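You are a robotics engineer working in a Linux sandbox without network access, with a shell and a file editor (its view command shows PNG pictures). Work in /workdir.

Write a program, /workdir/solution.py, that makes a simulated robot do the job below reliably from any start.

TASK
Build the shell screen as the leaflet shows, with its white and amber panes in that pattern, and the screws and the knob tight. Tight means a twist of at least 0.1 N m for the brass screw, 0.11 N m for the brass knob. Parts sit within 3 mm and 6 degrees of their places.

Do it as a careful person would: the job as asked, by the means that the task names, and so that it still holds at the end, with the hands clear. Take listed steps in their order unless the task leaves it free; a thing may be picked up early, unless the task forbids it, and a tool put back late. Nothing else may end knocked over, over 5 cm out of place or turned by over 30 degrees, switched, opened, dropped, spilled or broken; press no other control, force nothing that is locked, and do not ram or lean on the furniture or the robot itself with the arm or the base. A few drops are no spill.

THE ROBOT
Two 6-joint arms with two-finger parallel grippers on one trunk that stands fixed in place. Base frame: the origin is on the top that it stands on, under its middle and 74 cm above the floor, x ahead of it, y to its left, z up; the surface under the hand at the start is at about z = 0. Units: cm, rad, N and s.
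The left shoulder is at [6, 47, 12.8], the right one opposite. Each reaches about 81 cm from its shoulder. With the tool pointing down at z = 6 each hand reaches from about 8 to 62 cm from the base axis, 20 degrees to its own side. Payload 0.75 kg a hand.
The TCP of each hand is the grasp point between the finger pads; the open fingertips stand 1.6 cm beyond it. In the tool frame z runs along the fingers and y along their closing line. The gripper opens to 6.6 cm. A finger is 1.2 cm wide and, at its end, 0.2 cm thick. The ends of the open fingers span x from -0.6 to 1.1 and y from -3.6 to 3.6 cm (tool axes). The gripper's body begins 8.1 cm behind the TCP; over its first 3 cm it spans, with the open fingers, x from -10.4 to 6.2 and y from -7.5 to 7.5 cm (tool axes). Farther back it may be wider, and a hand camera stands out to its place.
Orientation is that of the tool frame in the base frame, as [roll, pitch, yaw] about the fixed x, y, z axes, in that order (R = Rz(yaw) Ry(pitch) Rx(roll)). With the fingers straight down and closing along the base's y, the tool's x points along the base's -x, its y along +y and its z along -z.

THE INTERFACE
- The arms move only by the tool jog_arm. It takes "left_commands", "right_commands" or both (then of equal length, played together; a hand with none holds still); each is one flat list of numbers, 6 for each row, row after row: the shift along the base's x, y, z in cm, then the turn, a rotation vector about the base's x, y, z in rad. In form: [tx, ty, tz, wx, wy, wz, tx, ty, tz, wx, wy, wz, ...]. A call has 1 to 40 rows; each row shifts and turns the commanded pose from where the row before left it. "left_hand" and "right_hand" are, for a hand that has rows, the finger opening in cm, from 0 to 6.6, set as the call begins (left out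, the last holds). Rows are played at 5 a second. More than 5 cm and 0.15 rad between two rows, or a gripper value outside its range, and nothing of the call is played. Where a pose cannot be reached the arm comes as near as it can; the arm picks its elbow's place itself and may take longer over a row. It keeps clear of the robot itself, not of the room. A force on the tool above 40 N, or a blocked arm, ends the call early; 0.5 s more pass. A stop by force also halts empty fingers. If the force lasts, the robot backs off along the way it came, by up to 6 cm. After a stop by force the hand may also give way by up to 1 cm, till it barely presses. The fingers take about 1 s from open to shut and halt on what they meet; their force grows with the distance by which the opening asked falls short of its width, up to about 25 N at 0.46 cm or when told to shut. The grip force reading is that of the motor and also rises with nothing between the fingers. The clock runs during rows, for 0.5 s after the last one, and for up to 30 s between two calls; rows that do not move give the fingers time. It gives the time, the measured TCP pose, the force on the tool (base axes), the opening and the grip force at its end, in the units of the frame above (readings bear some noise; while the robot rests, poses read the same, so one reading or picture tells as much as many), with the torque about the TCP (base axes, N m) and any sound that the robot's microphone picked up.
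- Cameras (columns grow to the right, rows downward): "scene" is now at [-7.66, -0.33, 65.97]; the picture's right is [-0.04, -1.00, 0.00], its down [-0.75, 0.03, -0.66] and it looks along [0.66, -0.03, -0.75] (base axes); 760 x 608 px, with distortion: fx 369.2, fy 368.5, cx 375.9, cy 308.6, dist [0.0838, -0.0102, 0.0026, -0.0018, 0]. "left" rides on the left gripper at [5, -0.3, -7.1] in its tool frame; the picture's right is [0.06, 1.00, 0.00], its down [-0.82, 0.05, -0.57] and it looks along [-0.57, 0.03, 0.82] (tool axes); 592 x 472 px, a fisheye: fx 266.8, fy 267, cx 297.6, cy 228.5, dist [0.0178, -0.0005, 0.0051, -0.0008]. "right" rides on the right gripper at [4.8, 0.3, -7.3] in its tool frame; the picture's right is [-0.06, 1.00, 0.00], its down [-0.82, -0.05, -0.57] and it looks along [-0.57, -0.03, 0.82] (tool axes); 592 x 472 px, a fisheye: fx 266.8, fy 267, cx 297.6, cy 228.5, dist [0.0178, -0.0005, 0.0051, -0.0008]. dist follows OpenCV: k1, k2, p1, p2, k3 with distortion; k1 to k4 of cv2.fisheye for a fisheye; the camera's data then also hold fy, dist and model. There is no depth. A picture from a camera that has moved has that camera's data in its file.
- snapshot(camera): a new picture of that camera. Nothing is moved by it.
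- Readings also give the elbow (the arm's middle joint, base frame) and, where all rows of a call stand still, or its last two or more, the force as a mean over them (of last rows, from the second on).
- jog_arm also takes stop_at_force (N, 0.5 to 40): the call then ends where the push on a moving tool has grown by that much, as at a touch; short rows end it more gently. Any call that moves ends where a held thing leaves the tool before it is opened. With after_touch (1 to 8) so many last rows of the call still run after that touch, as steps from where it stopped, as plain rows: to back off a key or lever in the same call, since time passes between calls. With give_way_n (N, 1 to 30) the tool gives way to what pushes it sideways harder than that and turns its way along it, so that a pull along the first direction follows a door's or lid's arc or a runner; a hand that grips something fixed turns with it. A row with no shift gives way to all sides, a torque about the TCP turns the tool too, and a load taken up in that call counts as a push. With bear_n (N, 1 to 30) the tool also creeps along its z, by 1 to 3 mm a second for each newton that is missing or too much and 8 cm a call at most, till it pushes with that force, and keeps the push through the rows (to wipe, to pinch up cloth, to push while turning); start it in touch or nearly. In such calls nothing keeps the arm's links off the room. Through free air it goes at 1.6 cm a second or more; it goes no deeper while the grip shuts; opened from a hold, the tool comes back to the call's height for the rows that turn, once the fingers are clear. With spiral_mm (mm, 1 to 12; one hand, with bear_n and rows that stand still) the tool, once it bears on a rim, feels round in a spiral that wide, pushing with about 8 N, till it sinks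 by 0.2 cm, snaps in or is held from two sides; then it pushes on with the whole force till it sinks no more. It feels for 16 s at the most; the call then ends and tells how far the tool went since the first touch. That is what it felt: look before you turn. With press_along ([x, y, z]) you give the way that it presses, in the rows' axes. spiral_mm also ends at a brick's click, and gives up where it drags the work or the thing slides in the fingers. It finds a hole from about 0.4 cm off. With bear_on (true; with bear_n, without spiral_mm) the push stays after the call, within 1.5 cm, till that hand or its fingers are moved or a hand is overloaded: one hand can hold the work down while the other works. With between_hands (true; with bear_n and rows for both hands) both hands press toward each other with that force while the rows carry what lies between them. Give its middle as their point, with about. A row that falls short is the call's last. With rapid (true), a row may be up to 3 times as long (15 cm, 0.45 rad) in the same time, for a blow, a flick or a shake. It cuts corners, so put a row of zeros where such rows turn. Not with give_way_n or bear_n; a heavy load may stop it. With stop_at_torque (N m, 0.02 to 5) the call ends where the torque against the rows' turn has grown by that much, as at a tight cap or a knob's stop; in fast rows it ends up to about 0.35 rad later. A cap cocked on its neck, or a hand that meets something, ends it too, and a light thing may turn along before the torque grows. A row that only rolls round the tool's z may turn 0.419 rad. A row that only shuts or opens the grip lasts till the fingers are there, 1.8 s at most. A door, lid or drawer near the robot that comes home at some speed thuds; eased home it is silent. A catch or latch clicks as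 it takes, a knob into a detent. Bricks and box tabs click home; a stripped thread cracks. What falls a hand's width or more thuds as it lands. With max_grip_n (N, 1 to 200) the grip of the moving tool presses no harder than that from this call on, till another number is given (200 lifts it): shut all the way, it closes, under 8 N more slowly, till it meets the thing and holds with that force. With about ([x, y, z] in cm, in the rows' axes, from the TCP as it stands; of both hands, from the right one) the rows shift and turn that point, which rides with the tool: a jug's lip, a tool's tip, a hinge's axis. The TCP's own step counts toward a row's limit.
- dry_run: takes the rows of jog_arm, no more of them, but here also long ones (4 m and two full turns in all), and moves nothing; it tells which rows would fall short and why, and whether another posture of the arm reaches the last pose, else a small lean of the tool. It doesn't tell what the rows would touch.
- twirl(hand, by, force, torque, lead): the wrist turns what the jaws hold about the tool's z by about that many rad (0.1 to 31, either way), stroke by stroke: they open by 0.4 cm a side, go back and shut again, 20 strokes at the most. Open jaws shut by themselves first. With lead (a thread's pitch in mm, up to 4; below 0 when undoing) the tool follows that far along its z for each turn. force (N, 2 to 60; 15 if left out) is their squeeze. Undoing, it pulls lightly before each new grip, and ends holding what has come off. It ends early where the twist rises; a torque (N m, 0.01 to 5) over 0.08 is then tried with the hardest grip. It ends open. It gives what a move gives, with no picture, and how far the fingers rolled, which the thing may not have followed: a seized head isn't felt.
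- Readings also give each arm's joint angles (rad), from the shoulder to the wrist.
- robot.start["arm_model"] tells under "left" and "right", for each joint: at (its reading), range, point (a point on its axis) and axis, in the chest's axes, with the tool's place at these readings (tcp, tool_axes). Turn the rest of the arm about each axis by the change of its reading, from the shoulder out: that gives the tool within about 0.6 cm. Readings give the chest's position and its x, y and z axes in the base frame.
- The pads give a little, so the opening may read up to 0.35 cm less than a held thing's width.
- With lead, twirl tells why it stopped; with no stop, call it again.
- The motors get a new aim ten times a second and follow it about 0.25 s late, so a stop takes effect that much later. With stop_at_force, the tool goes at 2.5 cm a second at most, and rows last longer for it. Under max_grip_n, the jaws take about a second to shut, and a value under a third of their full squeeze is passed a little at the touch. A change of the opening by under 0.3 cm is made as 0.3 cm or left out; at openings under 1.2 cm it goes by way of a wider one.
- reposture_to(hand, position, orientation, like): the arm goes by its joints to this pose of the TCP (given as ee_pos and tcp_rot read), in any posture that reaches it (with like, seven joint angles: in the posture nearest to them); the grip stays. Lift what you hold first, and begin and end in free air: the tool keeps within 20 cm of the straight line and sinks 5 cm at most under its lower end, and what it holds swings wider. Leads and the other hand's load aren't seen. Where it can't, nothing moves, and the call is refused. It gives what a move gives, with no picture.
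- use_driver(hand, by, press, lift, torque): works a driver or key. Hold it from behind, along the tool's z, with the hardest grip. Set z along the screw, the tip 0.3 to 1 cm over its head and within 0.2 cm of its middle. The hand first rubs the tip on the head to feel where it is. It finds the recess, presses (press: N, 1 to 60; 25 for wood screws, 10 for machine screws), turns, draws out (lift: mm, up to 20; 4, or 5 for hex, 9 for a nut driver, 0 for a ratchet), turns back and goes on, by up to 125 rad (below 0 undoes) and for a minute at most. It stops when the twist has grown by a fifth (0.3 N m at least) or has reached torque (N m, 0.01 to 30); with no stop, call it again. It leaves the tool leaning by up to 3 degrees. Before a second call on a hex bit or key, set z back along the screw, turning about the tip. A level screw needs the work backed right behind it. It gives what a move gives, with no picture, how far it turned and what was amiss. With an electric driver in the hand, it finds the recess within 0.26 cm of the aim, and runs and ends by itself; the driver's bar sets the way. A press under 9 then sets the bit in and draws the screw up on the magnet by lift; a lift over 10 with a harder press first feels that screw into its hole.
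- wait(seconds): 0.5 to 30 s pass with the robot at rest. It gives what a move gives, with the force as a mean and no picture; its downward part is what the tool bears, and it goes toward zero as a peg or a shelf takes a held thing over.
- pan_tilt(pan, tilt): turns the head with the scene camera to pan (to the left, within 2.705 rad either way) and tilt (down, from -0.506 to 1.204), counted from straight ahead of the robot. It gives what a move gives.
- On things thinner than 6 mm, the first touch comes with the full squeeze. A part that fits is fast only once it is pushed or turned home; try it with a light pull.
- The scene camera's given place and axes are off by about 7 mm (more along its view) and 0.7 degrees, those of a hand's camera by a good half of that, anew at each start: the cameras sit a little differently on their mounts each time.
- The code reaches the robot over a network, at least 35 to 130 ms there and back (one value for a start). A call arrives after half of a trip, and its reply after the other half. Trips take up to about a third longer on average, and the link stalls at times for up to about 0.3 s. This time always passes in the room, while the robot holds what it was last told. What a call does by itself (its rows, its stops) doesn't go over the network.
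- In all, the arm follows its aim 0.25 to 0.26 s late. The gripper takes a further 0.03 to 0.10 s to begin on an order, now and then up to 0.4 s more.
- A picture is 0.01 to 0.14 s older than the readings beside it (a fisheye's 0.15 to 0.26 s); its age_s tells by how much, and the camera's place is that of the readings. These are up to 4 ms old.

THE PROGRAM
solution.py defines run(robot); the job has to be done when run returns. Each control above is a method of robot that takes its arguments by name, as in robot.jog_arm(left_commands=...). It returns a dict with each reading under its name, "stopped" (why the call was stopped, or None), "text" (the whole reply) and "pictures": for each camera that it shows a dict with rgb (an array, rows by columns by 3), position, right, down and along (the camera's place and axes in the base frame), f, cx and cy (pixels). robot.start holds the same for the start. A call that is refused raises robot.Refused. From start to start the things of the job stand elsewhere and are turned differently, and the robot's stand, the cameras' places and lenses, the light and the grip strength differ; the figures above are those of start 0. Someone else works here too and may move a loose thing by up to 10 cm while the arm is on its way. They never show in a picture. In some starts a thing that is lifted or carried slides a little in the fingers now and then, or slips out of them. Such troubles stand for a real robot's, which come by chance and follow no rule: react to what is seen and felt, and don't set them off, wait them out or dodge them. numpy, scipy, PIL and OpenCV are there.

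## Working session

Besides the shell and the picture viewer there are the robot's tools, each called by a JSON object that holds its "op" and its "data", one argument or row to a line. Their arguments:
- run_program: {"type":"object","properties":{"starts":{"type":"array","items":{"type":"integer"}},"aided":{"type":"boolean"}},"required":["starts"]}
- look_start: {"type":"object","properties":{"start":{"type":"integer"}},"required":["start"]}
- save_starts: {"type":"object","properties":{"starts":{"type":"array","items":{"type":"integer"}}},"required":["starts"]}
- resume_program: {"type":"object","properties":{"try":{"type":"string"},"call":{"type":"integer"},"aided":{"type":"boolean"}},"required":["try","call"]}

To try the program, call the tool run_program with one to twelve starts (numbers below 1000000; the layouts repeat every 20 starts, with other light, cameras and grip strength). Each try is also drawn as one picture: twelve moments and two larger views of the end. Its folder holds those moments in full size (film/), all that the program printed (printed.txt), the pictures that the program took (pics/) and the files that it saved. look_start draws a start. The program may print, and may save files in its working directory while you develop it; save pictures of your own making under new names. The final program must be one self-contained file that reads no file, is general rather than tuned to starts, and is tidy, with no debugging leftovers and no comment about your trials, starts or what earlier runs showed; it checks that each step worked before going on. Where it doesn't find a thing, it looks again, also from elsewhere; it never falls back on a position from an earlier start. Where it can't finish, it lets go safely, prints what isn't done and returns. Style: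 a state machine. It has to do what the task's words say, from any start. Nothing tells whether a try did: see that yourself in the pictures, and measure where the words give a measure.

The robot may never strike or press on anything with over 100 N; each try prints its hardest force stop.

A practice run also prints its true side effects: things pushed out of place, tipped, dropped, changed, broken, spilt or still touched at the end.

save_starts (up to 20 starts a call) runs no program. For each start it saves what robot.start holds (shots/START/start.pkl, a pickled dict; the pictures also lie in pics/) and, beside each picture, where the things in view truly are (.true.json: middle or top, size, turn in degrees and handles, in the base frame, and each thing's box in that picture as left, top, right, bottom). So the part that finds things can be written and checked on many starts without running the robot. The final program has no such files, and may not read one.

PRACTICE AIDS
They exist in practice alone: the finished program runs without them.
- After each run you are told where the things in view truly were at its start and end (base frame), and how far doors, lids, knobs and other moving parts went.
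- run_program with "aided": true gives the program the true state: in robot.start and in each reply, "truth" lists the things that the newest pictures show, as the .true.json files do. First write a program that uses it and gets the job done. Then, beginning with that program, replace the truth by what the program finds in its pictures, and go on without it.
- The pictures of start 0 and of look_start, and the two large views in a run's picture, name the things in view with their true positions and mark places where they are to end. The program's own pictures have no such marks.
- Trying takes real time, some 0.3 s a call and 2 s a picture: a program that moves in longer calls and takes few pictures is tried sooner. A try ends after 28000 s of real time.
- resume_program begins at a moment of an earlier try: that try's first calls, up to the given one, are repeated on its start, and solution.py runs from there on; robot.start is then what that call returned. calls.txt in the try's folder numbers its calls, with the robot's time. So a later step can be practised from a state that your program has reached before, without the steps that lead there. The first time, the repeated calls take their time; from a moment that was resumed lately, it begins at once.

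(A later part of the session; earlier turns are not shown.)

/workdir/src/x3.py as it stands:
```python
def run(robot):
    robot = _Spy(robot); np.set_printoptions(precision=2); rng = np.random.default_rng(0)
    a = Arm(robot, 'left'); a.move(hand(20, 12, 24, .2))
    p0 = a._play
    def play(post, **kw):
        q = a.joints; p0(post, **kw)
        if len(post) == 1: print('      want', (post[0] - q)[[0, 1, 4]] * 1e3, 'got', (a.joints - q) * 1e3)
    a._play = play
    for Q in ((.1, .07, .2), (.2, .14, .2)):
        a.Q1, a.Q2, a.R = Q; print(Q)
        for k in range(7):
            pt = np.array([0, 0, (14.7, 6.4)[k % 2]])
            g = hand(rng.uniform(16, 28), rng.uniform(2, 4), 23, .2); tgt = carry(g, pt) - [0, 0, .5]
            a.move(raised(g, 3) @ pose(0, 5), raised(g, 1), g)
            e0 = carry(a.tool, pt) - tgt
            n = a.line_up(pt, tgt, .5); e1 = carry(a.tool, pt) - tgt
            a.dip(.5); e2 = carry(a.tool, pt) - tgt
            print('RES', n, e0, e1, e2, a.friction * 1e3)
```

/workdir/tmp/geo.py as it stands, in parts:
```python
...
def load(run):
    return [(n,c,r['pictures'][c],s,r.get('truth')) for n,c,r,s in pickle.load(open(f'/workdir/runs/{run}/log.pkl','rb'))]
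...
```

```bash
cd /workdir && cat src/d_job.py; cat build.py; cat dev.py x2.py x3.py
```

```text
# ---------------------------------------------------------------------------------------------
# The parts and the leaflet's steps
# ---------------------------------------------------------------------------------------------

# What a search looks for, and the places on it where parts may stand.
Stand = namedtuple("Stand", "footprint pieces places")
# hold: the TCP's height over the part's foot. thickness: its size between the fingers.
# entry: the height of its foot where it first meets the screen. twist: N m that make it tight.
Kind = namedtuple("Kind", "name side pieces stand hold thickness entry twist", defaults=[None])
Step = namedtuple("Step", "kind seat")

RAIL_FOOT = POST_TOP - 0.4
RAIL_TOP = RAIL_FOOT + RAIL_HEIGHT
ON_RACK = Stand(Footprint(23.2, 7.85, 1.5, PINE), RACK, [pose(x, 0, 0, np.pi / 2) for x in range(-10, 11, 4)])

GROOVED_POST = Kind("post", "left", POST,
                    Stand(Footprint(3.7, 4, 1.9, PINE), HOLDER, [pose(z=0.08), pose(z=0.08, yaw=np.pi / 2)]),
                    14.7, 1.6, BASE_TOP)
WHITE_PANE = Kind("white pane", "left", pane(WHITE), ON_RACK, 6.4, 0.25, POST_TOP)
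AMBER_PANE = Kind("amber pane", "left", pane(AMBER), ON_RACK, 6.4, 0.25, POST_TOP)
CROSS_BAR = Kind("cross bar", "right", BAR, Stand(Footprint(5.4, 1.4, 1.55, WOOD), [], [pose()]),
                 2.1, 1.15, POST_TOP)
TOP_RAIL = Kind("top rail", "right", RAIL, Stand(Footprint(24.1, 2.5, 1.7, WOOD), [], [pose()]),
                2.05, 2.5, POST_TOP)
BRASS_SCREW = Kind("screw", "right", SCREW, Stand(Footprint(6.6, 2.8, 0.9, PINE), BLOCK, [pose(-1.745), pose(1.745)]),
                   3.1, 1.08, RAIL_TOP, 0.1)
BRASS_KNOB = Kind("knob", "right", KNOB, Stand(Footprint(2.4, 2.4, 2.0, BRASS), [], [pose()]),
                  2.0, 2.56, RAIL_FOOT + STUD_TOP, 0.11)


def across_bays(kinds, height):
    return [Step(kind, pose(x, 0, height)) for kind, x in zip(kinds, (-BAY, 0, BAY))]


LEAFLET = [Step(GROOVED_POST, pose(x, 0, BASE_TOP - TENON)) for x in (-BAY / 2, BAY / 2)]
LEAFLET += across_bays([WHITE_PANE, AMBER_PANE, WHITE_PANE], BASE_TOP)
LEAFLET += across_bays([CROSS_BAR] * 3, BASE_TOP + PANE_SIZE)
LEAFLET += across_bays([AMBER_PANE, WHITE_PANE, AMBER_PANE], BASE_TOP + PANE_SIZE + BAR_HEIGHT)
LEAFLET += [Step(TOP_RAIL, pose(z=RAIL_FOOT))]
LEAFLET += [Step(BRASS_SCREW, pose(x, 0, RAIL_TOP - SHANK)) for x in (-SCREW_HOLE, SCREW_HOLE)]
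LEAFLET += [Step(BRASS_KNOB, pose(z=RAIL_TOP))]


# ---------------------------------------------------------------------------------------------
# The job
# ---------------------------------------------------------------------------------------------

State = Enum("State", "CALIBRATE PARK FIND GRASP CARRY INSERT FASTEN CHECK RECOVER FINISH DONE")

PAD_MIDDLE = 0.35
NEAR_END = np.array([12.5, 0.0])
SWING = 0.2
TOW_HEIGHT = 14.5
CLEAR_HEIGHT = 23.0
LOWEST_IN_BAY = 13.2


def tow_path(frame, post, goal):
    """Poses of the frame as its end post (at x = post) is drawn to a point and the other end trails.

    A long tow keeps some pull on the frame, which takes the trailing end away from the trays.
    """
    path, point, yaw = [], carry(frame, (post, 0, 0))[:2], heading(frame)
    outward = np.pi * (post < 0)
    while (distance := np.linalg.norm(goal - point)) > 0.05:
        off_axis = wrap(np.arctan2(*(goal - point)[::-1]) - yaw - outward)
        if distance > 13:
            off_axis = np.clip(off_axis, -1.3, 1.3)
        point = point + min(0.8, distance) * direction(yaw + outward + off_axis)
        yaw += min(0.8, distance) * np.sin(off_axis) / (2 * END_POST)
        path.append(pose(*point, 0, yaw) @ pose(-post))
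    return path


class Job:
    """The state machine. Each state's method does its work and gives the next state."""

    def __init__(self, robot):
        self.robot = robot
        self.arms = {side: Arm(robot, side) for side in ("left", "right")}
        self.world = Calibration(robot, self.arms)
        self.screen = Shape(FRAME)
        self.done = 0
        self.part = None
        self.held = None
        self.held_doubt = None

    def run(self, state=State.CALIBRATE):
        while state is not State.DONE:
            state = getattr(self, state.name.lower())()

    @property
    def step(self):
        return LEAFLET[self.done]

    @property
    def kind(self):
        return self.step.kind

    @property
    def arm(self):
        return self.arms[self.kind.side]

    @property
    def seat(self):
        return self.world.frame @ self.step.seat

    # ----- Ways through the room

    def travel(self, arm, goal, height=CLEAR_HEIGHT, **options):
        """Up, across and down."""
        ends = [raised(end, max(0, height - end[2, 3])) for end in (arm.tool, goal)]
        arm.move(*ends, goal, **options)

    def withdraw(self, arm):
        """Parks an arm where it is out of the other's way and out of the head's view."""
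        rest = hand(22, 31 * arm.sign, 26, -0.6 * arm.sign)
        if np.linalg.norm(gap(rest, arm.tool)[:3]) > 2:
            self.travel(arm, rest, width=WIDE_OPEN)

    # ----- The frame

    def find_frame(self):
        view = self.world.overview()
        for guess in search(view, Footprint(24.5, 9.2, 2.9, WOOD), 0, (8, 52, -24, 24), 2):
            self.world.set_frame(guess, 0.5, 0.04)
            if self.world.sight_frame(view, self.screen):
                return
        raise Trouble("the frame is not to be seen")

    def sight_frame(self, arm):
        if not self.world.sight_frame(arm.look(), self.screen, arm):
            raise Trouble("the frame is not where it was")

    def calibrate(self):
        for arm in self.arms.values():
            self.travel(arm, hand(10, 22 * arm.sign, 6, 0, -0.4))
            covariance = spread(0.35, 0.35, 0.35, 0.008, 0.008, 0.008)
            for width in (WIDE_OPEN, 2):
                arm.grip(width)
                covariance = arm.fit_fingers(covariance).covariance
            self.world.set_mount(arm, covariance)
            self.withdraw(arm)
        self.find_frame()
        for arm in self.arms.values():
            middle = self.world.frame[:2, 3]
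            ahead = np.arctan2(*(middle - arm.shoulder)[::-1])
            for turn, distance, tilt, height in ((0.5, 18, 0.45, 22), (0, 12, 0.1, 23), (-0.5, 18, 0.3, 27)):
                yaw = ahead + turn * arm.sign
                arm.move(hand(*(middle - distance * direction(yaw)), height, yaw, tilt))
                self.sight_frame(arm)
            self.withdraw(arm)
        return State.PARK

    def tow_reach(self, arm, post, goal, poses):
        """As much of a tow as an arm can do, with all these poses (in the frame's axes) in reach."""
        way = [self.world.frame, *tow_path(self.world.frame, post, goal)]
        return list(itertools.takewhile(lambda frame: all(arm.reaches(frame @ each) for each in poses), way))

    def tow(self, post, goal):
        """Draws the end post at x = post towards a point, with the arm and the grip that get farthest."""
        plans = [(arm, hand(post, 0, TOW_HEIGHT, 0, tilt), hand(post - 15 * tilt, 0, 20, 0, 1.6 * tilt))
                 for tilt in (0, 0.15, 0.3) for arm in self.arms.values()]
        arm, grip, over = max(plans, key=lambda plan: len(self.tow_reach(plan[0], post, goal, plan[1:])))
        self.travel(arm, self.world.frame @ over, height=20, width=5)
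        self.sight_frame(arm)
        way = [frame @ grip for frame in self.tow_reach(arm, post, goal, (grip, over))]
        if not way:
            raise Trouble("the frame is out of reach")
        arm.move(raised(way[0], 1.5), way[0])
        arm.settle(way[0], sideways=0.15)
        arm.grip(0)
        if not 1.2 < arm.width < 1.9:
            raise Trouble("the fingers missed the frame's post")
        arm.follow(way, touching=True)
        self.world.set_frame(arm.tool @ inverse(grip), 0.6, 0.06)
        arm.grip(5)
        arm.move(self.world.frame @ over)
        self.sight_frame(arm)
        self.withdraw(arm)

    def park(self):
        """Brings the frame close, with its far end on the side of the arm that is to work."""
        for _ in range(6):
            near, far = carry(self.world.frame, [(-END_POST, 0, 0), (END_POST, 0, 0)])[:, :2]
            far_goal = near + 2 * END_POST * direction(SWING * self.arm.sign - near[1] / (2 * END_POST))
            if self.done == 0 and np.linalg.norm(far - NEAR_END) < np.linalg.norm(near - NEAR_END):
                self.world.turn_frame_round()
            elif np.linalg.norm(near - NEAR_END) > 1.6:
                self.tow(-END_POST, NEAR_END)
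            elif np.linalg.norm(far - far_goal) > 1.0:
                self.tow(END_POST, far_goal)
            else:
                return State.FIND
        raise Trouble("the frame would not go where the arms reach it")

    # ----- Fetching a part

    def grasp_pose(self, place):
        """The hand's pose for a part that lies or is to sit at a place."""
        return place @ hand(PAD_MIDDLE * (self.kind.twist is None), 0, self.kind.hold)

    def facing(self, place):
        """The same place, turned as the part's symmetry allows so that the arm takes it best."""
        ahead = np.arctan2(*(place[:2, 3] - self.arm.shoulder)[::-1])
        if self.kind.twist:
            return pose(*place[:3, 3], ahead)
        return place @ HALF_TURN if np.cos(heading(place) - ahead) < 0 else place

    def candidates(self, view):
        """Where a view shows parts of the wanted kind, with their stands, the likeliest first."""
        stand, shape = self.kind.stand, Shape(self.kind.pieces)
        for corners, _ in (slab(12.5, 5, 0, BASE_TOP), slab(12.1, 1.3, 0, 21)):
            view.hide(carry(self.world.frame, corners))
        area = (8, 54, *sorted((5 * self.arm.sign, 54 * self.arm.sign)))
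        found = []
        for rough in search(view, stand.footprint, TRAY_FLOOR, area, 5):
            others = []
            covariance = spread(0.4, 0.4, 0.05, 0.01, 0.01, 0.06)
            if stand.pieces:
                rough = fit(view, Shape(stand.pieces), rough, covariance).pose
                others, covariance = [(Shape(stand.pieces), rough)], spread(0.2, 0.2, 0.05, 0.01, 0.01, 0.04)
            fits = [fit(view, shape, rough @ place, covariance, others) for place in stand.places]
            found += [(each.score, each.pose, others) for each in fits if each.score > 0.4]
        return sorted(found, key=lambda each: -each[0])

    def find(self):
        shape = Shape(self.kind.pieces)
        found = self.candidates(self.world.overview())
        if self.kind is GROOVED_POST:
            found.sort(key=lambda each: (each[0] < 0.6, round(each[1][0, 3] / 5)))
        for _, guess, others in found[:4]:
            guess = self.facing(guess)
            self.travel(self.arm, raised(self.grasp_pose(guess), 6), width=self.kind.thickness + 3)
            close = fit(self.arm.look(), shape, guess, spread(0.4, 0.4, 0.08, 0.01, 0.01, 0.08), others)
            if close.score > 0.5:
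                self.part, self.others = self.facing(close.pose), others
                return State.GRASP
        raise Trouble(f"no {self.kind.name} is to be found")

    def sight_held(self, view):
        """Fits the part in the fingers."""
        to_part = adjoint(inverse(self.held) @ pose(z=1))
        slip = to_part @ spread(0.12, 0.03, 0.1, 0.015, 0.03, 0.01) @ to_part.T
        found = fit(view, Shape(self.kind.pieces), self.arm.tool @ self.held, slip, [(self.screen, self.world.frame)])
        if found.score > 0.4:
            self.held = inverse(self.arm.tool) @ found.pose

    def grasp(self):
        arm, kind = self.arm, self.kind
        arm.move(raised(self.grasp_pose(self.part), 3), width=kind.thickness + 2)
        close = fit(arm.look(), Shape(kind.pieces), self.part, spread(0.2, 0.2, 0.08, 0.01, 0.01, 0.03), self.others)
        if close.score < 0.5:
            raise Trouble(f"the {kind.name} is gone")
        self.part = pose(*close.pose[:3, 3], heading(close.pose))
        goal = self.grasp_pose(self.part)
        arm.move(raised(goal, 0.8), step=1)
        arm.move(goal, step=0.6)
        arm.settle(goal, sideways=0.1, upward=0.15)
        taken = inverse(self.part) @ arm.tool
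        arm.grip(0)
        if not kind.thickness - 0.4 < arm.width < kind.thickness + 0.2:
            raise Trouble(f"the fingers missed the {kind.name}")
        self.held = inverse(hand(taken[0, 3], 0, taken[2, 3]))
        arm.move(raised(arm.tool, 4), step=1)
        self.sight_held(arm.look())
        return State.CARRY

    # ----- Fitting a part

    def over_seat(self, height, shift=(0, 0)):
        """The hand's pose that holds the part over its seat, with its foot at a height."""
        return self.seat @ pose(*shift, height - self.step.seat[2, 3]) @ inverse(self.held)

    def aim_at_seat(self):
        """Looks at the part in the fingers and at the screen."""
        view = self.arm.look()
        self.sight_held(view)
        for corners, _ in self.kind.pieces:
            view.hide(carry(self.arm.tool @ self.held, corners))
        self.world.loosen_frame(0.05, 0.004)
        if not self.world.sight_frame(view, self.screen, self.arm):
            print("no frame")

    def carry(self):
        arm, kind = self.arm, self.kind
        hover = self.over_seat(kind.entry + 1.6)
        if kind is GROOVED_POST:
            beside = self.over_seat(kind.entry + 1.6, (0, 8))
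            self.travel(arm, beside, height=hover[2, 3])
            arm.move(hover)
        else:
            self.travel(arm, hover, height=hover[2, 3] + 0.8)
        self.aim_at_seat()
        return State.INSERT

    def foot(self):
        """Where the held part's foot is, in the axes of its seat, with its height over the table."""
        return (inverse(self.seat) @ self.arm.tool @ self.held)[:3, 3] + [0, 0, self.step.seat[2, 3]]

    def insert(self):
        arm, kind = self.arm, self.kind
        for attempt in range(4):
            arm.move(self.over_seat(kind.entry + 0.6), step=0.6)
            arm.settle(self.over_seat(kind.entry + 0.6), self.held[:3, 3])
            self.aim_at_seat()
            arm.settle(self.over_seat(kind.entry + 0.5), self.held[:3, 3])
            depth = max(kind.entry - 1.3, self.step.seat[2, 3] - 0.4)
            arm.move(self.over_seat(depth), step=0.4, touching=True)
            print("foot", self.foot())
            if kind.twist:
                return State.FASTEN
            if self.foot()[2] < max(kind.entry - 0.8, self.step.seat[2, 3] + 0.15):
                break
            arm.move(self.over_seat(kind.entry + 1.5), step=0.6)
        else:
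            raise Trouble(f"the {kind.name} would not go in")
        lowest = self.step.seat[2, 3] - 0.8
        if kind is not GROOVED_POST:
            lowest = max(lowest, LOWEST_IN_BAY - kind.hold)
        arm.move(self.over_seat(lowest), step=0.8, touching=True)
        print("foot", self.foot())
        arm.snapshot()
        arm.grip(kind.thickness + 1.5)
        arm.move(raised(arm.tool, max(3, 21 - arm.tool[2, 3])), step=1.5)
        return State.CHECK

    def fasten(self):
        raise Trouble("not yet")

    def check(self):
        arm, kind = self.arm, self.kind
        self.travel(arm, self.world.frame @ hand(0, 17 * arm.sign, 22, -arm.sign * np.pi / 2, 0.2), width=WIDE_OPEN)
        view = arm.look()
        self.world.loosen_frame(0.1, 0.008)
        self.world.sight_frame(view, self.screen, arm)
        found = fit(view, Shape(kind.pieces), self.seat, spread(0.1, 0.05, 0.4, 0.01, 0.02, 0.01),
                    [(self.screen, self.world.frame)])
        print("CHECK", kind.name, found.score, untwist(inverse(self.seat) @ found.pose))
        self.withdraw(arm)
        self.done += 1
        built = [piece for step in LEAFLET[:self.done] for piece in moved(step.kind.pieces, step.seat)]
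        self.screen = Shape(FRAME + [p for p in built if p[1] == WOOD], [p for p in built if p[1] != WOOD])
        return State.PARK if self.done < len(LEAFLET) else State.DONE


def run(robot):
    Job(robot).run()
#!/usr/bin/env python3
"""build.py [-u UNTIL] [-r RUN CALL] [-x extra.py] [-f]"""
import argparse,pickle,base64,zlib,glob
p=argparse.ArgumentParser();p.add_argument('-u',type=int,default=99);p.add_argument('-r',nargs=2);p.add_argument('-x');p.add_argument('-f',action='store_true');a=p.parse_args()
rd=lambda f:open('/workdir/src/'+f).read()
s='\n\n'.join(rd(f).rstrip('\n')+'\n' for f in ['a_base.py','b_vision.py','c_arm.py','d_job.py'])
if not a.f:
    res=None
    if a.r:
        st=pickle.load(open(glob.glob(f'/workdir/runs/{a.r[0]}*/states.pkl')[0],'rb')); n,b=st[int(a.r[1])]
        res=(int(a.r[1]),n,base64.b64encode(zlib.compress(b)).decode()); print('resume at',n)
    s+=rd('dev.py')+f'_UNTIL = {a.u}\n_RESUME = {res!r}\n'+rd('x2.py')+(rd(a.x) if a.x else '')
open('/workdir/solution.py','w').write(s); compile(s,'solution.py','exec')cat: dev.py: No such file or directory
cat: x2.py: No such file or directory
cat: x3.py: No such file or directory
```

```bash
cd /workdir && cat src/dev.py src/x2.py src/x3.py; cat tmp/fv.py; ls runs; ls tmp
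```

```text
# ============================ DEV ONLY ============================
import pickle as _pk, time as _time, traceback as _tb, base64 as _b64, zlib as _zl
np.set_printoptions(precision=2, suppress=True, linewidth=200)
_LOG = []; _TRUTH = {}; _N = [0]; _FITS = []; _T0 = _time.time()
def P(m):
    e = Rotation.from_matrix(m[:3, :3]).as_euler('xyz', degrees=True)
    return f"({m[0,3]:.2f},{m[1,3]:.2f},{m[2,3]:.2f}|{e[0]:.1f},{e[1]:.1f},{e[2]:.1f})"
def H(m): return P(m @ DOWNWARD)
def D(d): return f"[{d[0]:.2f} {d[1]:.2f} {d[2]:.2f}|{np.degrees(d[3]):.1f} {np.degrees(d[4]):.1f} {np.degrees(d[5]):.1f}]"
class _Spy:
    def __init__(s, robot): s._r = robot; s.start = robot.start; s.Refused = robot.Refused; s.last = robot.start
    def __getattr__(s, name):
        f = getattr(s._r, name)
        def call(**kw):
            r = f(**kw); _N[0] += 1
            if name != 'snapshot' and name != 'dry_run':
                s.last = r
                extra = [l for l in r['text'].split('\n') if not l.startswith(('left', 'right', 'time_s', 'chest', 'head pan'))]
                if extra or r['stopped']: print('   #%d' % _N[0], name, 'STOP' if r['stopped'] else '', r['stopped'] or '', ' / '.join(extra)[:700])
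            if r.get('truth'): _TRUTH['t'] = r['truth']
            return r
        return call
_fit0, _align0, _view0, _follow0 = fit, align_edges, View.__init__, Arm.follow
def _vinit(s, picture, camera):
    _view0(s, picture, camera); s.n = _N[0]; s.picture = picture; s.marks = []; _FITS.append(s)
View.__init__ = _vinit
def align_edges(view, edges, place, guess, covariance):
    f = _align0(view, edges, place, guess, covariance)
    view.marks.append((view.project(carry(guess, edges.points)), view.project(carry(f.pose, edges.points)), f.score))
    return f
def fit(view, shape, guess, covariance, others=()):
    f = _fit0(view, shape, guess, covariance, others)
    name = next((k for k, v in globals().items() if v is shape.pieces), None) or getattr(shape, 'name', len(shape.pieces))
    if view.fisheye or _VERB: print(f'   #{view.n} fit {name} score {f.score:.2f} at {P(f.pose)} moved {D(untwist(inverse(guess) @ f.pose))} sd {D(np.sqrt(np.diag(f.covariance)))}')
    _LOG.append(dict(n=view.n, camera=view.camera.copy(), hidden=np.packbits(view.hidden), name=name, shape=(shape.pieces, getattr(shape, 'cover', ())), guess=guess, cov=covariance, others=[(s.pieces, getattr(s, 'cover', ()), p) for s, p in others], pose=f.pose, score=f.score))
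    return f
_shape0 = Shape.__init__
def _sinit(s, pieces, cover=()): _shape0(s, pieces, cover); s.cover = cover
Shape.__init__ = _sinit
_VERB = 0
def _follow(s, path, **kw):
    try: _follow0(s, path, **kw)
    finally:
        r = s.robot.last
        print(f"   #{_N[0]} {s.side} -> {H(path[-1])} err {D(gap(s.tool, path[-1]))} F {r[s.side + '_ft_force']} w {s.width} {'T' if kw.get('touching') else ''}")
Arm.follow = _follow
def _dump():
    pics = {}
    for v in _FITS:
        pics[v.n] = dict(v.picture, rgb=cv2.imencode('.png', v.picture['rgb'])[1], marks=v.marks, camera=v.camera)
    _pk.dump((pics, _LOG), open('fits.pkl', 'wb'))
    print('calls', _N[0], 'real', round(_time.time() - _T0))
def _state(job):
    for a in job.arms.values(): a.robot = None
    r = job.robot; job.robot = job.world.robot = None
    cls = (Job, Arm, Calibration, Kinematics, Shape)
    def enc(o):
        if isinstance(o, cls): return ('obj', type(o).__name__, {k: enc(v) for k, v in vars(o).items() if not (type(o) is Calibration and k == 'arms')})
        if isinstance(o, dict): return {k: enc(v) for k, v in o.items()}
        if type(o) in (list, tuple): return type(o)(enc(v) for v in o)
        if isinstance(o, Enum): return ('enum', o.name)
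        return o
    b = _pk.dumps(enc(job))
    job.robot = job.world.robot = r
    for a in job.arms.values(): a.robot = r
    return b
def _restore(b, robot):
    def dec(o):
        if type(o) is tuple and o and isinstance(o[0], str) and o[0] == 'obj':
            x = object.__new__(globals()[o[1]]); x.__dict__.update({k: dec(v) for k, v in o[2].items()}); return x
        if type(o) is tuple and o and isinstance(o[0], str) and o[0] == 'enum': return State[o[1]]
        if isinstance(o, dict): return {k: dec(v) for k, v in o.items()}
        if type(o) in (list, tuple): return type(o)(dec(v) for v in o)
        return o
    job = dec(_pk.loads(b)); job.robot = job.world.robot = robot; job.world.arms = job.arms
    for a in job.arms.values(): a.robot = robot
    return job
_STATES = {}
def _wrap_state(name):
    f = getattr(Job, name)
    def g(job):
        if job.done >= _UNTIL: return State.DONE
        _STATES[_N[0]] = (name, _state(job))
        print(f'== #{_N[0]} t={job.robot.last["time_s"]:.0f} {name.upper()} step {job.done} {LEAFLET[min(job.done, len(LEAFLET) - 1)].kind.name} frame {P(job.world.frame)}')
        return f(job)
    setattr(Job, name, g)
for _s in State:
    if hasattr(Job, _s.name.lower()): _wrap_state(_s.name.lower())
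def run(robot):
    robot = _Spy(robot)
    try:
        if _RESUME:
            _N[0], name, b = _RESUME
            job = _restore(_zl.decompress(_b64.b64decode(b)), robot)
            _after_resume(job)
            job.run(State[name.upper()])
        else: Job(robot).run()
    except Exception: _tb.print_exc(file=__import__('sys').stdout)
    _pk.dump(_STATES, open('states.pkl', 'wb'))
    _dump()
def _after_resume(job): pass
def run(robot):
    robot = _Spy(robot); np.set_printoptions(precision=2); rng = np.random.default_rng(0)
    a = Arm(robot, 'left'); a.move(hand(20, 12, 24, .2))
    p0 = a._play
    def play(post, **kw):
        q = a.joints; p0(post, **kw)
        if len(post) == 1: print('      want', (post[0] - q)[[0, 1, 4]] * 1e3, 'got', (a.joints - q) * 1e3)
    a._play = play
    for Q in ((.1, .07, .2), (.2, .14, .2)):
        a.Q1, a.Q2, a.R = Q; print(Q)
        for k in range(7):
            pt = np.array([0, 0, (14.7, 6.4)[k % 2]])
            g = hand(rng.uniform(16, 28), rng.uniform(2, 4), 23, .2); tgt = carry(g, pt) - [0, 0, .5]
            a.move(raised(g, 3) @ pose(0, 5), raised(g, 1), g)
            e0 = carry(a.tool, pt) - tgt
            n = a.line_up(pt, tgt, .5); e1 = carry(a.tool, pt) - tgt
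            a.dip(.5); e2 = carry(a.tool, pt) - tgt
            print('RES', n, e0, e1, e2, a.friction * 1e3)
"""fv.py RUN n1 n2 ... [-z zoom] [-c cols] [--raw] [--crop x0,y0,x1,y1 (rotated coords)] : pictures with fits"""
import sys,pickle,glob,cv2,numpy as np,argparse
p=argparse.ArgumentParser();p.add_argument('run');p.add_argument('n',type=int,nargs='+');p.add_argument('-z',type=float,default=1);p.add_argument('-c',type=int,default=3);p.add_argument('--raw',action='store_true');p.add_argument('--both',action='store_true');p.add_argument('--crop');p.add_argument('-g',type=float,default=1);a=p.parse_args()
pics,log=pickle.load(open(glob.glob(f'/workdir/runs/{a.run}*/fits.pkl')[0],'rb'))
out=[]
for n in a.n:
  for raw in ((1,0) if a.both else (a.raw,)):
    q=pics[n]; im=cv2.imdecode(q["rgb"],1).copy(); h,w=im.shape[:2]; fish=q['model']=='fisheye'
    im=(255*(im/255.)**(1/a.g)).astype(np.uint8)
    if fish: im=im[::-1,::-1]
    x0,y0,x1,y1=map(int,a.crop.split(',')) if a.crop else (0,0,w,h)
    im=cv2.resize(np.ascontiguousarray(im[y0:y1,x0:x1]),None,fx=a.z,fy=a.z,interpolation=cv2.INTER_CUBIC)
    if not raw:
      for g,f,s in q['marks']:
        for pts,c in ((f,(0,255,0) if s>.5 else (255,0,255)),):
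            if fish: pts=[w-1,h-1]-pts
            for x,y in ((pts-[x0,y0]+.5)*a.z-.5).round().astype(int): cv2.circle(im,(int(x),int(y)),1 if a.z>2.5 else 0,c,-1)
    cv2.putText(im,str(n),(3,14),0,.5,(0,255,255),1); out.append(im)
H=max(i.shape[0] for i in out);W=max(i.shape[1] for i in out);c=min(a.c,len(out))
M=np.zeros((H*((len(out)+c-1)//c),W*c,3),np.uint8)
for i,im in enumerate(out): M[i//c*H:i//c*H+im.shape[0],i%c*W:i%c*W+im.shape[1]]=im
cv2.imwrite('/workdir/tmp/a.png',M[...,::-1])
002_start0
003_start0
004_start0
005_start0
006_start0
006_start3
007_start3
008_start0
009_start0
010_start0
011_start0
012_start0
013_start3
a.png
after.png
at.png
b.png
b_near.png
b_top.png
col.py
col2.py
drag1.png
drag2.png
drag3.png
e_in.png
e_top.png
f_diag.png
f_low.png
f_mort.png
f_side.png
f_side_hi.png
fing.pkl
fing.py
fing2.py
fv.py
geo.py
grip.png
grip_front.png
grip_side.png
grip_side_shut.png
head.py
j0.png
j1.png
j10.png
j11.png
j12.png
j13.png
j2.png
j3.png
j4.png
j5.png
j6.png
j7.png
j8.png
j9.png
kcal.pkl
kcal.py
kcal2.py
kin0.py
l_diag.png
l_top.png
m0.png
m12.png
m16.png
m4.png
m8.png
mframe.pkl
mframe.py
mframe2.pkl
mframe2.py
mframe3.pkl
mframe3.py
mleft.py
mont.py
mtray.py
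open0.8.png
open0.png
open1.6.png
open2.5.png
open4.png
open6.6.png
p_mouth.png
p_top.png
pane.png
pane_edge.png
pane_face.png
post.png
post2.png
post_at.png
post_grip.png
post_lift.png
post_pre.png
pre.png
r_end.png
r_side.png
r_top.png
s0.png
s_top.png
scene.png
st.py
tenon_a.png
tenon_b.png
tenon_c.png
tenon_d.png
vis0.py
x.png
z.py
```

View /workdir/start0/pics/000_scene.png

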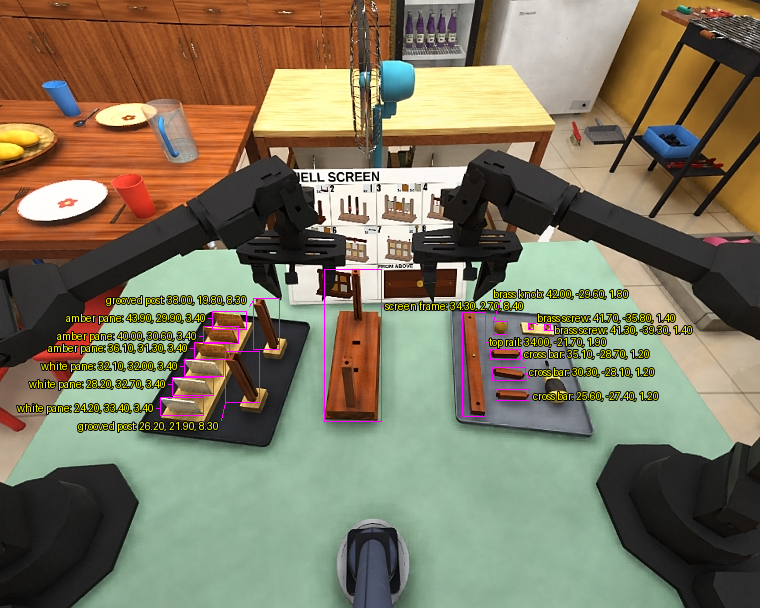

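```bash
cd /workdir && python3 -c "
import json
d=json.load(open('shots/0/pics/000_scene.true.json')) if __import__('os').path.exists('shots/0/pics/000_scene.true.json') else None
print(json.dumps(d)[:6000])"; ls shots/0 shots/0/pics; ls runs/008*; grep -n "==" runs/008*/printed.txt
```

```text
{"time_s": 0.0, "things": [{"name": "screen frame", "centre": [34.3, 2.7, 8.4], "size": [25.0, 10.0, 16.8], "yaw": -4.0, "tilt": 0, "foot_top_z": [0.0, 16.8], "box": [324, 269, 381, 421]}, {"name": "white pane", "centre": [24.2, 33.4, 3.4], "size": [6.0, 0.2, 6.0], "yaw": -100.0, "tilt": 0, "foot_top_z": [0.4, 6.4], "box": [160, 397, 203, 415]}, {"name": "amber pane", "centre": [36.1, 31.3, 3.4], "size": [6.0, 0.2, 6.0], "yaw": -100.0, "tilt": 0, "foot_top_z": [0.4, 6.4], "box": [194, 342, 229, 359]}, {"name": "white pane", "centre": [28.2, 32.7, 3.4], "size": [6.0, 0.2, 6.0], "yaw": -100.0, "tilt": 0, "foot_top_z": [0.4, 6.4], "box": [172, 377, 213, 395]}, {"name": "amber pane", "centre": [40.0, 30.6, 3.4], "size": [6.0, 0.2, 6.0], "yaw": -100.0, "tilt": 0, "foot_top_z": [0.4, 6.4], "box": [203, 326, 238, 343]}, {"name": "white pane", "centre": [32.1, 32.0, 3.4], "size": [6.0, 0.2, 6.0], "yaw": -100.0, "tilt": 0, "foot_top_z": [0.4, 6.4], "box": [184, 359, 223, 376]}, {"name": "amber pane", "centre": [43.9, 29.9, 3.4], "size": [6.0, 0.2, 6.0], "yaw": -100.0, "tilt": 0, "foot_top_z": [0.4, 6.4], "box": [212, 311, 246, 329]}, {"name": "grooved post", "centre": [26.2, 21.9, 8.3], "size": [1.5, 1.6, 15.7], "yaw": -100.0, "tilt": 0, "foot_top_z": [0.5, 16.2], "box": [225, 351, 259, 402]}, {"name": "grooved post", "centre": [38.0, 19.8, 8.3], "size": [1.5, 1.6, 15.7], "yaw": -100.0, "tilt": 0, "foot_top_z": [0.5, 16.2], "box": [253, 298, 279, 349]}, {"name": "cross bar", "centre": [35.1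, -28.7, 1.2], "size": [6.0, 1.2, 1.6], "yaw": -94.0, "tilt": 0, "foot_top_z": [0.4, 2.0], "box": [490, 349, 520, 359]}, {"name": "cross bar", "centre": [30.3, -28.1, 1.2], "size": [6.0, 1.2, 1.6], "yaw": -103.0, "tilt": 0, "foot_top_z": [0.4, 2.0], "box": [492, 367, 525, 380]}, {"name": "cross bar", "centre": [25.6, -27.4, 1.2], "size": [6.0, 1.2, 1.6], "yaw": -96.0, "tilt": 0, "foot_top_z": [0.4, 2.0], "box": [495, 389, 529, 400]}, {"name": "top rail", "centre": [34.0, -21.7, 1.9], "size": [24.1, 2.5, 2.9], "yaw": -8.0, "tilt": 0, "foot_top_z": [0.4, 3.3], "box": [462, 312, 485, 416]}, {"name": "brass screw", "centre": [41.7, -35.8, 1.4], "size": [1.1, 1.1, 2.0], "yaw": -98.0, "tilt": 0, "foot_top_z": [0.4, 2.4], "box": [528, 323, 533, 329]}, {"name": "brass screw", "centre": [41.3, -39.3, 1.4], "size": [1.1, 1.1, 2.0], "yaw": -98.0, "tilt": 0, "foot_top_z": [0.4, 2.4], "box": [544, 324, 550, 330]}, {"name": "brass knob", "centre": [42.0, -29.6, 1.8], "size": [2.6, 2.6, 2.8], "yaw": -98.0, "tilt": 0, "foot_top_z": [0.4, 3.2], "box": [493, 321, 507, 334]}]}
shots/0:
pics
start.pkl

shots/0/pics:
000_left.json
000_left.png
000_left.true.json
000_right.json
000_right.png
000_right.true.json
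000_scene.json
000_scene.png
000_scene.true.json
calls.txt
film
film.png
fits.pkl
pics
printed.txt
solution.py
states.pkl
1:== #0 t=0 CALIBRATE step 0 post frame (0.00,0.00,0.00|0.0,0.0,0.0)
20:== #27 t=50 PARK step 0 post frame (34.60,2.90,0.00|-0.0,-0.0,-3.8)
40:== #50 t=94 FIND step 0 post frame (23.81,2.23,0.00|-0.0,0.0,10.9)
43:== #53 t=99 GRASP step 0 post frame (23.81,2.23,0.00|-0.0,0.0,10.9)
50:== #60 t=108 CARRY step 0 post frame (23.81,2.23,0.00|-0.0,0.0,10.9)
55:== #63 t=115 INSERT step 0 post frame (23.81,2.26,0.00|-0.0,0.0,10.8)
```

```bash
cd /workdir && cut -c1-150 runs/013*/printed.txt | head -90; cut -c1-190 runs/008*/printed.txt | sed -n 38,90p
```

```text
   #1 left -> (20.00,12.00,24.00|0.0,-0.0,11.5) err [-0.01 0.09 -0.01|0.4 -0.7 -0.2] F [1.2, -2.6, 1.7] w 6.61 
(0.1, 0.07, 0.2)
   #2 left -> (23.64,2.54,23.00|0.0,-0.0,11.5) err [-0.08 -0.08 0.02|-0.2 -0.0 0.3] F [-3.7, 9.9, -5.5] w 6.61 
      want [-2.42  0.    0.  ] got [-0.39  0.44 -1.06  0.    0.62 -1.39]
      want [-2.03  0.    0.  ] got [-0.36  0.66 -2.44 -0.35  3.75 -0.42]
      want [-1.43  0.    0.  ] got [-0.46 -0.52 -1.19  0.35 -0.26 -0.38]
RES 3 [-0.07 -0.13  0.52] [-0.02 -0.1   0.63] [-0.05  0.01 -0.28] [ 3.19 17.28 10.04  0.9   6.46  3.14]
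   #7 left -> (16.49,2.03,23.00|0.0,-0.0,11.5) err [-0.01 0.06 0.24|-0.1 -0.1 0.0] F [-0.6, 1.5, 0.2] w 6.61 
      want [0.  5.2 0. ] got [-1.25 17.83 -1.13 -2.6   2.41 -2.58]
      want [  3.02 -11.9    0.  ] got [-0.39  0.48 -2.44 -0.08  1.94 -4.41]
      want [  3.45 -10.82   0.  ] got [ 2.19 -8.56  2.56 -2.74 -3.11 -2.24]
      want [2.81 0.   0.  ] got [ 4.92 -1.45  1.94 -2.03 -0.57 -1.37]
RES 4 [0.   0.05 0.74] [-0.06  0.04  0.33] [-0.02  0.13 -0.12] [ 3.58 15.02 10.92  0.9   7.48  2.93]
   #13 left -> (25.76,3.83,23.00|0.0,-0.0,11.5) err [-0.12 0.20 0.23|-0.2 -0.0 -0.1] F [-5.0, 10.9, -6.7] w 6.61 
      want [ 0.    0.   -7.21] got [ -1.6   -0.35  -0.71   2.8  -10.61  -0.12]
      want [0.   5.65 3.98] got [-2.63  1.68  0.99  0.36  4.61 -1.56]
RES 2 [-0.11  0.15  0.73] [0.06 0.01 0.66] [ 0.1   0.1  -0.02] [ 3.56 13.99  8.34  0.9   5.97  3.4 ]
   #17 left -> (23.28,3.46,23.00|0.0,-0.0,11.5) err [0.01 -0.03 0.21|-0.4 -0.1 -0.1] F [1.8, -4.3, 3.9] w 6.61 
      want [0.   0.   5.04] got [ 0.19 -0.25  0.05 -4.19 11.84  1.49]
      want [ 1.96  0.   -6.82] got [ 0.21 -1.63  0.87  0.72 -3.18  0.33]
      want [ 1.35  5.78 -4.4 ] got [ 0.98  6.54 -1.22 -1.42 -8.82 -1.25]
      want [0.   0.   5.37] got [-0.19  1.04 -0.63 -0.39  1.75  1.75]
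      want [1.56 0.   4.18] got [ 2.15 -2.61  3.82 -2.07  4.53 -0.18]
      want [ 0.    0.   -3.78] got [-0.44  2.73 -6.03  0.54  0.35  1.63]
RES 5 [ 0.02 -0.07  0.71] [0.03 0.02 0.53] [ 0.   -0.01  0.09] [ 3.92 13.03  8.87  1.37  5.85  3.75]
   #25 left -> (22.52,3.87,23.00|0.0,-0.0,11.5) err [-0.08 0.06 0.21|-0.3 -0.2 0.1] F [-3.9, 7.8, -4.6] w 6.61 
RES 0 [-0.04 -0.03  0.71] [-0.04 -0.03  0.71] [ 0.   -0.01  0.18] [ 3.62 10.59  7.48  1.67  5.03  3.  ]
   #27 left -> (25.79,2.01,23.00|0.0,-0.0,11.5) err [0.15 -0.07 -0.06|-0.1 -0.0 -0.1] F [-1.4, 1.4, 0.4] w 6.61 
      want [2.2  0.   6.21] got [ 0.21 -0.73 -3.58  2.3   8.07 -2.23]
RES 1 [ 0.15 -0.08  0.44] [0.03 0.03 0.58] [-0.01 -0.04 -0.04] [ 4.29 11.37  8.31  1.67  4.34  3.64]
   #30 left -> (26.29,2.07,23.00|0.0,-0.0,11.5) err [-0.06 -0.13 -0.24|0.1 0.1 0.0] F [1.8, -4.2, 2.3] w 6.61 
      want [-2.62 -4.86  0.  ] got [-6.34  1.46 -7.97  2.51  4.82 -0.72]
      want [2.01 0.   2.  ] got [ 3.77 -2.38  1.97 -0.78 -0.79  0.58]
      want [-1.23  0.    0.  ] got [-1.17  1.03 -5.18  0.01  4.16 -1.15]
RES 3 [-0.09 -0.11  0.26] [ 0.03 -0.08  0.58] [-0.05 -0.05 -0.11] [ 2.07 13.1   8.08  2.23  4.27  3.21]
(0.2, 0.14, 0.2)
   #35 left -> (24.76,2.35,23.00|0.0,-0.0,11.5) err [0.12 0.12 0.08|-0.2 -0.0 0.0] F [-3.3, 10.6, -6.3] w 6.61 
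      want [ 3.1   0.   -1.79] got [ 3.84  0.45 -4.49 -1.59  1.68 -0.49]
RES 1 [0.13 0.07 0.58] [ 0.04 -0.05  0.69] [0.01 0.02 0.14] [ 2.83 11.76  6.45  2.42  3.82  3.91]
   #38 left -> (26.36,3.08,23.00|0.0,-0.0,11.5) err [-0.03 0.01 0.39|-0.5 -0.1 -0.2] F [-6.2, 11.9, -5.8] w 6.61 
      want [0.   8.03 4.26] got [-0.03 11.54 -0.97 -0.15  7.08  0.93]
RES 1 [-0.02 -0.05  0.89] [-0.06  0.07  0.36] [-0.11  0.06 -0.03] [2.91 9.   7.71 2.42 3.11 4.77]
   #41 left -> (19.60,2.85,23.00|0.0,-0.0,11.5) err [-0.05 0.05 0.43|-0.6 -0.3 0.1] F [-0.4, 0.2, 2.8] w 6.61 
      want [0.  9.3 0. ] got [ 0.8  14.27 -3.02 -2.36  2.78  0.48]
RES 1 [ 0.03 -0.09  0.93] [ 0.05 -0.01  0.36] [ 0.   -0.06 -0.01] [2.55 5.4  7.72 1.87 2.64 3.84]
   #44 left -> (16.34,2.25,23.00|0.0,-0.0,11.5) err [-0.21 0.13 0.24|-0.2 -0.2 0.1] F [-3.0, 8.7, -3.0] w 6.61 
      want [-3.57  5.25 -3.26] got [-1.72  7.87 -1.37 -0.04 -4.5  -1.71]
      want [-1.82  0.    2.35] got [-2.53 -0.67  1.37  0.01 -0.7  -2.53]
RES 2 [-0.19  0.11  0.74] [ 0.03 -0.01  0.41] [0.12 0.   0.03] [1.99 5.4  6.26 2.29 3.49 2.1 ]
   #48 left -> (24.05,3.29,23.00|0.0,-0.0,11.5) err [0.07 -0.01 0.17|-0.2 0.1 -0.1] F [0.3, -0.6, 2.6] w 6.61 
RES 0 [ 0.05 -0.07  0.67] [ 0.05 -0.07  0.67] [-0.01  0.03  0.11] [2.82 5.53 7.97 1.32 4.38 2.99]
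   #50 left -> (23.38,2.77,23.00|0.0,-0.0,11.5) err [0.07 0.06 -0.14|-0.0 -0.0 -0.1] F [-5.1, 13.0, -7.8] w 6.61 
      want [1.75 0.   0.  ] got [ 0.82  0.87 -1.74 -0.    0.87  0.82]
RES 1 [0.07 0.06 0.36] [0.04 0.03 0.37] [ 0.07 -0.04 -0.23] [3.48 5.4  5.76 1.02 2.67 3.71]
   #53 left -> (27.97,3.96,23.00|0.0,-0.0,11.5) err [0.12 -0.04 -0.16|0.4 0.3 0.1] F [-2.5, 6.0, -1.2] w 6.61 
      want [ 1.33  0.   -1.81] got [  1.36  -0.87   6.18  -0.33 -11.62  -2.72]
      want [ 0.   -6.17  5.22] got [ 0.02 -0.2   0.03  1.02  7.73  0.23]
      want [ 0.   -6.01 -2.52] got [ 0.15 -0.74 -0.49  0.56 -0.7   0.27]
      want [ 0.   -4.97  0.  ] got [-0.7   0.18 -1.31  1.97  1.67 -0.29]
      want [-1.75  0.   -2.15] got [-1.77  0.78 -0.27  0.28 -1.47  0.29]
      want [ 0.   -4.96  0.  ] got [ 0.35 -1.22  1.03  1.15  3.62  0.58]
RES 5 [0.04 0.06 0.34] [-0.12  0.1   0.29] [-0.18  0.1  -0.04] [ 4.06 13.17  9.13  1.02  2.89  3.63]
   #49 fit FRAME score 0.94 at (23.80,2.23,0.01|-0.0,0.0,10.9) moved [0.05 0.00 0.01|-0.0 0.0 0.1] sd [0.02 0.02 0.03|0.1 0.1 0.1]
   #50 left -> (22.00,31.00,26.00|0.0,-0.0,-34.4) err [-0.10 -0.01 1.24|-1.4 0.4 0.3] F [5.3, -6.5, 3.5] w 6.59 
== #50 t=94 FIND step 0 post frame (23.81,2.23,0.00|-0.0,0.0,10.9)
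   #52 left -> (26.20,21.70,21.18|0.1,0.0,-101.5) err [-0.23 -0.03 0.01|1.3 2.7 -0.2] F [-0.4, -2.4, 5.1] w 4.6 
   #53 fit POST score 0.87 at (26.48,22.17,0.50|0.1,-0.2,-100.5) moved [-0.16 0.15 0.02|-0.0 -0.2 1.0] sd [0.06 0.05 0.07|0.2 0.2 1.0]
== #53 t=99 GRASP step 0 post frame (23.81,2.23,0.00|-0.0,0.0,10.9)
   #54 left -> (26.41,21.88,18.20|0.1,-0.2,-100.5) err [0.04 -0.14 0.01|0.4 1.1 -0.1] F [6.6, -9.0, 3.5] w 3.59 
   #55 fit POST score 0.89 at (26.45,22.17,0.53|0.1,-0.2,-100.2) moved [0.00 -0.03 0.03|0.0 -0.0 0.3] sd [0.09 0.04 0.05|0.1 0.3 0.7]
   #56 left -> (26.39,21.83,16.03|0.0,-0.0,-100.2) err [0.01 0.07 -0.03|0.1 0.7 -0.1] F [1.6, -1.2, 4.6] w 3.59 
   #57 left -> (26.39,21.83,15.23|0.0,-0.0,-100.2) err [-0.07 0.01 -0.05|0.0 0.2 -0.2] F [1.2, -1.8, 5.5] w 3.59 
   #59 left -> (26.32,21.84,19.08|-0.5,0.2,-100.4) err [-0.01 -0.07 0.30|0.6 0.1 0.1] F [0.4, -0.3, -6.4] w 1.55 
   #60 fit POST score 0.49 at (26.19,22.61,4.80|-0.8,1.7,-100.4) moved [-0.18 0.01 0.04|0.0 0.9 -0.1] sd [0.04 0.02 0.07|0.1 0.2 0.3]
== #60 t=108 CARRY step 0 post frame (23.81,2.23,0.00|-0.0,0.0,10.9)
   #61 left -> (19.28,9.50,19.13|-0.0,-0.9,11.0) err [0.04 0.04 -0.27|2.1 -0.4 0.1] F [-2.8, 11.3, -5.6] w 1.55 
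   #62 left -> (20.80,1.65,19.13|-0.0,-0.9,11.0) err [0.04 0.02 -0.23|1.4 0.2 0.2] F [-4.4, 14.6, -5.7] w 1.55 
   #63 fit POST score 0.23 at (20.46,1.95,4.25|1.5,-1.5,11.0) moved [-0.05 0.00 -0.04|0.1 -1.4 -0.0] sd [0.08 0.02 0.08|0.1 0.3 0.3]
   #63 fit FRAME score 0.89 at (23.82,2.26,0.01|-0.0,-0.0,10.8) moved [0.01 0.02 0.01|-0.0 -0.0 -0.1] sd [0.02 0.01 0.02|0.0 0.1 0.0]
== #63 t=115 INSERT step 0 post frame (23.81,2.26,0.00|-0.0,0.0,10.8)
   #64 left -> (20.80,1.68,18.13|-0.0,-0.9,10.9) err [-0.02 -0.12 -0.50|1.0 0.3 -0.4] F [5.1, -15.1, 7.0] w 1.55 
   #65 left -> (20.80,1.68,18.13|-0.0,-0.9,10.9) err [-0.01 -0.13 -0.50|0.8 0.2 0.0] F [4.8, -14.6, 3.5] w 1.55 
   #66 left -> (20.80,1.68,18.13|-0.0,-0.9,10.9) err [-0.02 -0.09 -0.45|0.7 0.2 0.2] F [5.9, -16.7, 4.1] w 1.55 
   #67 left -> (20.80,1.68,18.13|-0.0,-0.9,10.9) err [-0.01 -0.07 -0.40|0.7 0.2 0.2] F [5.6, -16.1, 4.8] w 1.55 
   #68 left -> (20.80,1.68,18.13|-0.0,-0.9,10.9) err [-0.05 -0.02 -0.20|0.2 0.1 -0.2] F [4.8, -15.9, 4.0] w 1.55 
   #69 left -> (20.80,1.68,18.13|-0.0,-0.9,10.9) err [-0.05 -0.01 -0.19|0.2 0.1 -0.2] F [2.8, -8.4, 0.8] w 1.55 
   #70 fit POST score 0.38 at (20.48,1.68,3.29|0.1,-0.2,10.6) moved [0.03 0.01 -0.04|-0.1 -0.2 -0.0] sd [0.07 0.02 0.07|0.1 0.3 0.3]
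   #70 fit FRAME score 0.88 at (23.85,2.27,0.01|-0.0,-0.0,10.8) moved [0.03 0.01 0.01|-0.0 -0.0 0.0] sd [0.02 0.01 0.02|0.0 0.1 0.0]
   #71 left -> (20.81,1.70,18.03|-0.0,-0.9,10.9) err [-0.08 -0.02 -0.08|0.2 0.1 -0.2] F [4.5, -12.8, 2.6] w 1.55 
   #72 left -> (20.81,1.70,18.03|-0.0,-0.9,10.9) err [0.07 -0.06 -0.13|0.0 -0.3 -0.2] F [5.0, -15.6, 4.4] w 1.55 
   #73 left -> (20.81,1.70,18.03|-0.0,-0.9,10.9) err [-0.14 0.14 -0.12|0.6 0.3 -0.2] F [2.8, -8.6, -0.7] w 1.55 
   #74 left -> (20.81,1.70,18.03|-0.0,-0.9,10.9) err [-0.02 0.12 -0.09|0.4 -0.1 0.0] F [3.1, -7.9, 0.1] w 1.55 
   #75 left -> (20.81,1.70,18.03|-0.0,-0.9,10.9) err [0.05 -0.11 -0.01|-0.4 0.0 -0.0] F [1.6, -4.7, -2.3] w 1.55 
   #76 left -> (20.81,1.70,16.23|-0.0,-0.9,10.9) err [-0.11 -0.08 1.35|-1.6 -0.8 -0.2] F [2.9, -7.1, 24.1] w 1.55 T
foot [-0.01 -0.5   2.96]
   #77 left -> (20.81,1.70,19.03|-0.0,-0.9,10.9) err [-0.05 -0.14 0.11|0.1 -0.2 0.0] F [-7.0, 14.2, -6.5] w 1.55 
   #78 left -> (20.81,1.70,18.13|-0.0,-0.9,10.9) err [-0.07 -0.11 -0.19|0.1 0.2 -0.0] F [4.5, -17.1, 4.4] w 1.55 
   #79 left -> (20.81,1.70,18.13|-0.0,-0.9,10.9) err [0.01 -0.09 -0.14|0.1 -0.2 0.0] F [5.5, -15.5, 4.2] w 1.55 
   #80 left -> (20.81,1.70,18.13|-0.0,-0.9,10.9) err [-0.05 0.04 -0.10|0.3 0.0 -0.0] F [1.4, -7.4, -2.2] w 1.55 
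   #81 left -> (20.81,1.70,18.13|-0.0,-0.9,10.9) err [-0.05 0.04 -0.08|0.3 0.0 -0.0] F [1.4, -6.6, -1.0] w 1.55 
   #82 left -> (20.81,1.70,18.13|-0.0,-0.9,10.9) err [-0.05 0.05 -0.05|0.3 0.0 -0.0] F [2.1, -6.3, -0.5] w 1.55 
   #83 left -> (20.81,1.70,18.13|-0.0,-0.9,10.9) err [0.01 -0.11 -0.04|-0.3 -0.1 0.0] F [4.6, -15.8, 3.8] w 1.55 
   #84 fit POST score 0.34 at (20.55,1.46,3.61|-0.2,-0.1,10.8) moved [-0.02 0.01 0.09|0.1 -0.1 -0.1] sd [0.07 0.02 0.06|0.1 0.3 0.3]
   #84 fit FRAME score 0.89 at (23.83,2.28,0.02|-0.0,0.0,10.8) moved [0.01 -0.00 0.01|-0.0 -0.0 -0.0] sd [0.02 0.01 0.02|0.0 0.1 0.0]
   #85 left -> (20.82,1.70,18.03|-0.0,-0.9,10.9) err [0.02 -0.01 -0.01|-0.1 0.2 0.0] F [4.7, -15.6, 2.6] w 1.55 
   #86 left -> (20.82,1.70,16.23|-0.0,-0.9,10.9) err [-0.07 0.15 1.36|-1.3 -0.3 -0.1] F [4.7, -10.7, 12.1] w 1.55 T
foot [-0.03 -0.19  2.97]
   #87 left -> (20.82,1.70,19.03|-0.0,-0.9,10.9) err [-0.10 -0.13 -0.01|-0.0 -0.1 -0.2] F [-5.0, 15.1, -7.1] w 1.55 
   #88 left -> (20.82,1.70,18.13|-0.0,-0.9,10.9) err [-0.03 -0.04 -0.06|-0.0 0.2 0.0] F [4.8, -17.2, 4.7] w 1.55 
   #89 left -> (20.82,1.70,18.13|-0.0,-0.9,10.9) err [0.11 -0.03 -0.07|-0.1 -0.2 -0.0] F [4.8, -16.4, 4.0] w 1.55 
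   #90 left -> (20.82,1.70,18.13|-0.0,-0.9,10.9) err [-0.04 0.00 -0.02|-0.1 -0.2 -0.1] F [0.8, -1.4, -4.2] w 1.55 
   #91 fit POST score 0.29 at (20.56,1.62,3.50|-0.2,-1.0,10.7) moved [0.00 0.00 -0.03|-0.0 -0.7 -0.0] sd [0.09 0.02 0.08|0.1 0.4 0.3]
   #91 fit FRAME score 0.88 at (23.83,2.27,0.00|-0.0,0.0,10.8) moved [-0.01 -0.01 0.00|-0.0 0.0 0.0] sd [0.02 0.01 0.02|0.0 0.1 0.0]
   #92 left -> (20.82,1.70,16.23|-0.0,-0.9,10.9) err [-0.06 0.21 1.32|-1.5 -0.3 -0.1] F [-2.2, 1.9, 15.3] w 1.55 T
foot [-0.01 -0.17  2.94]
```

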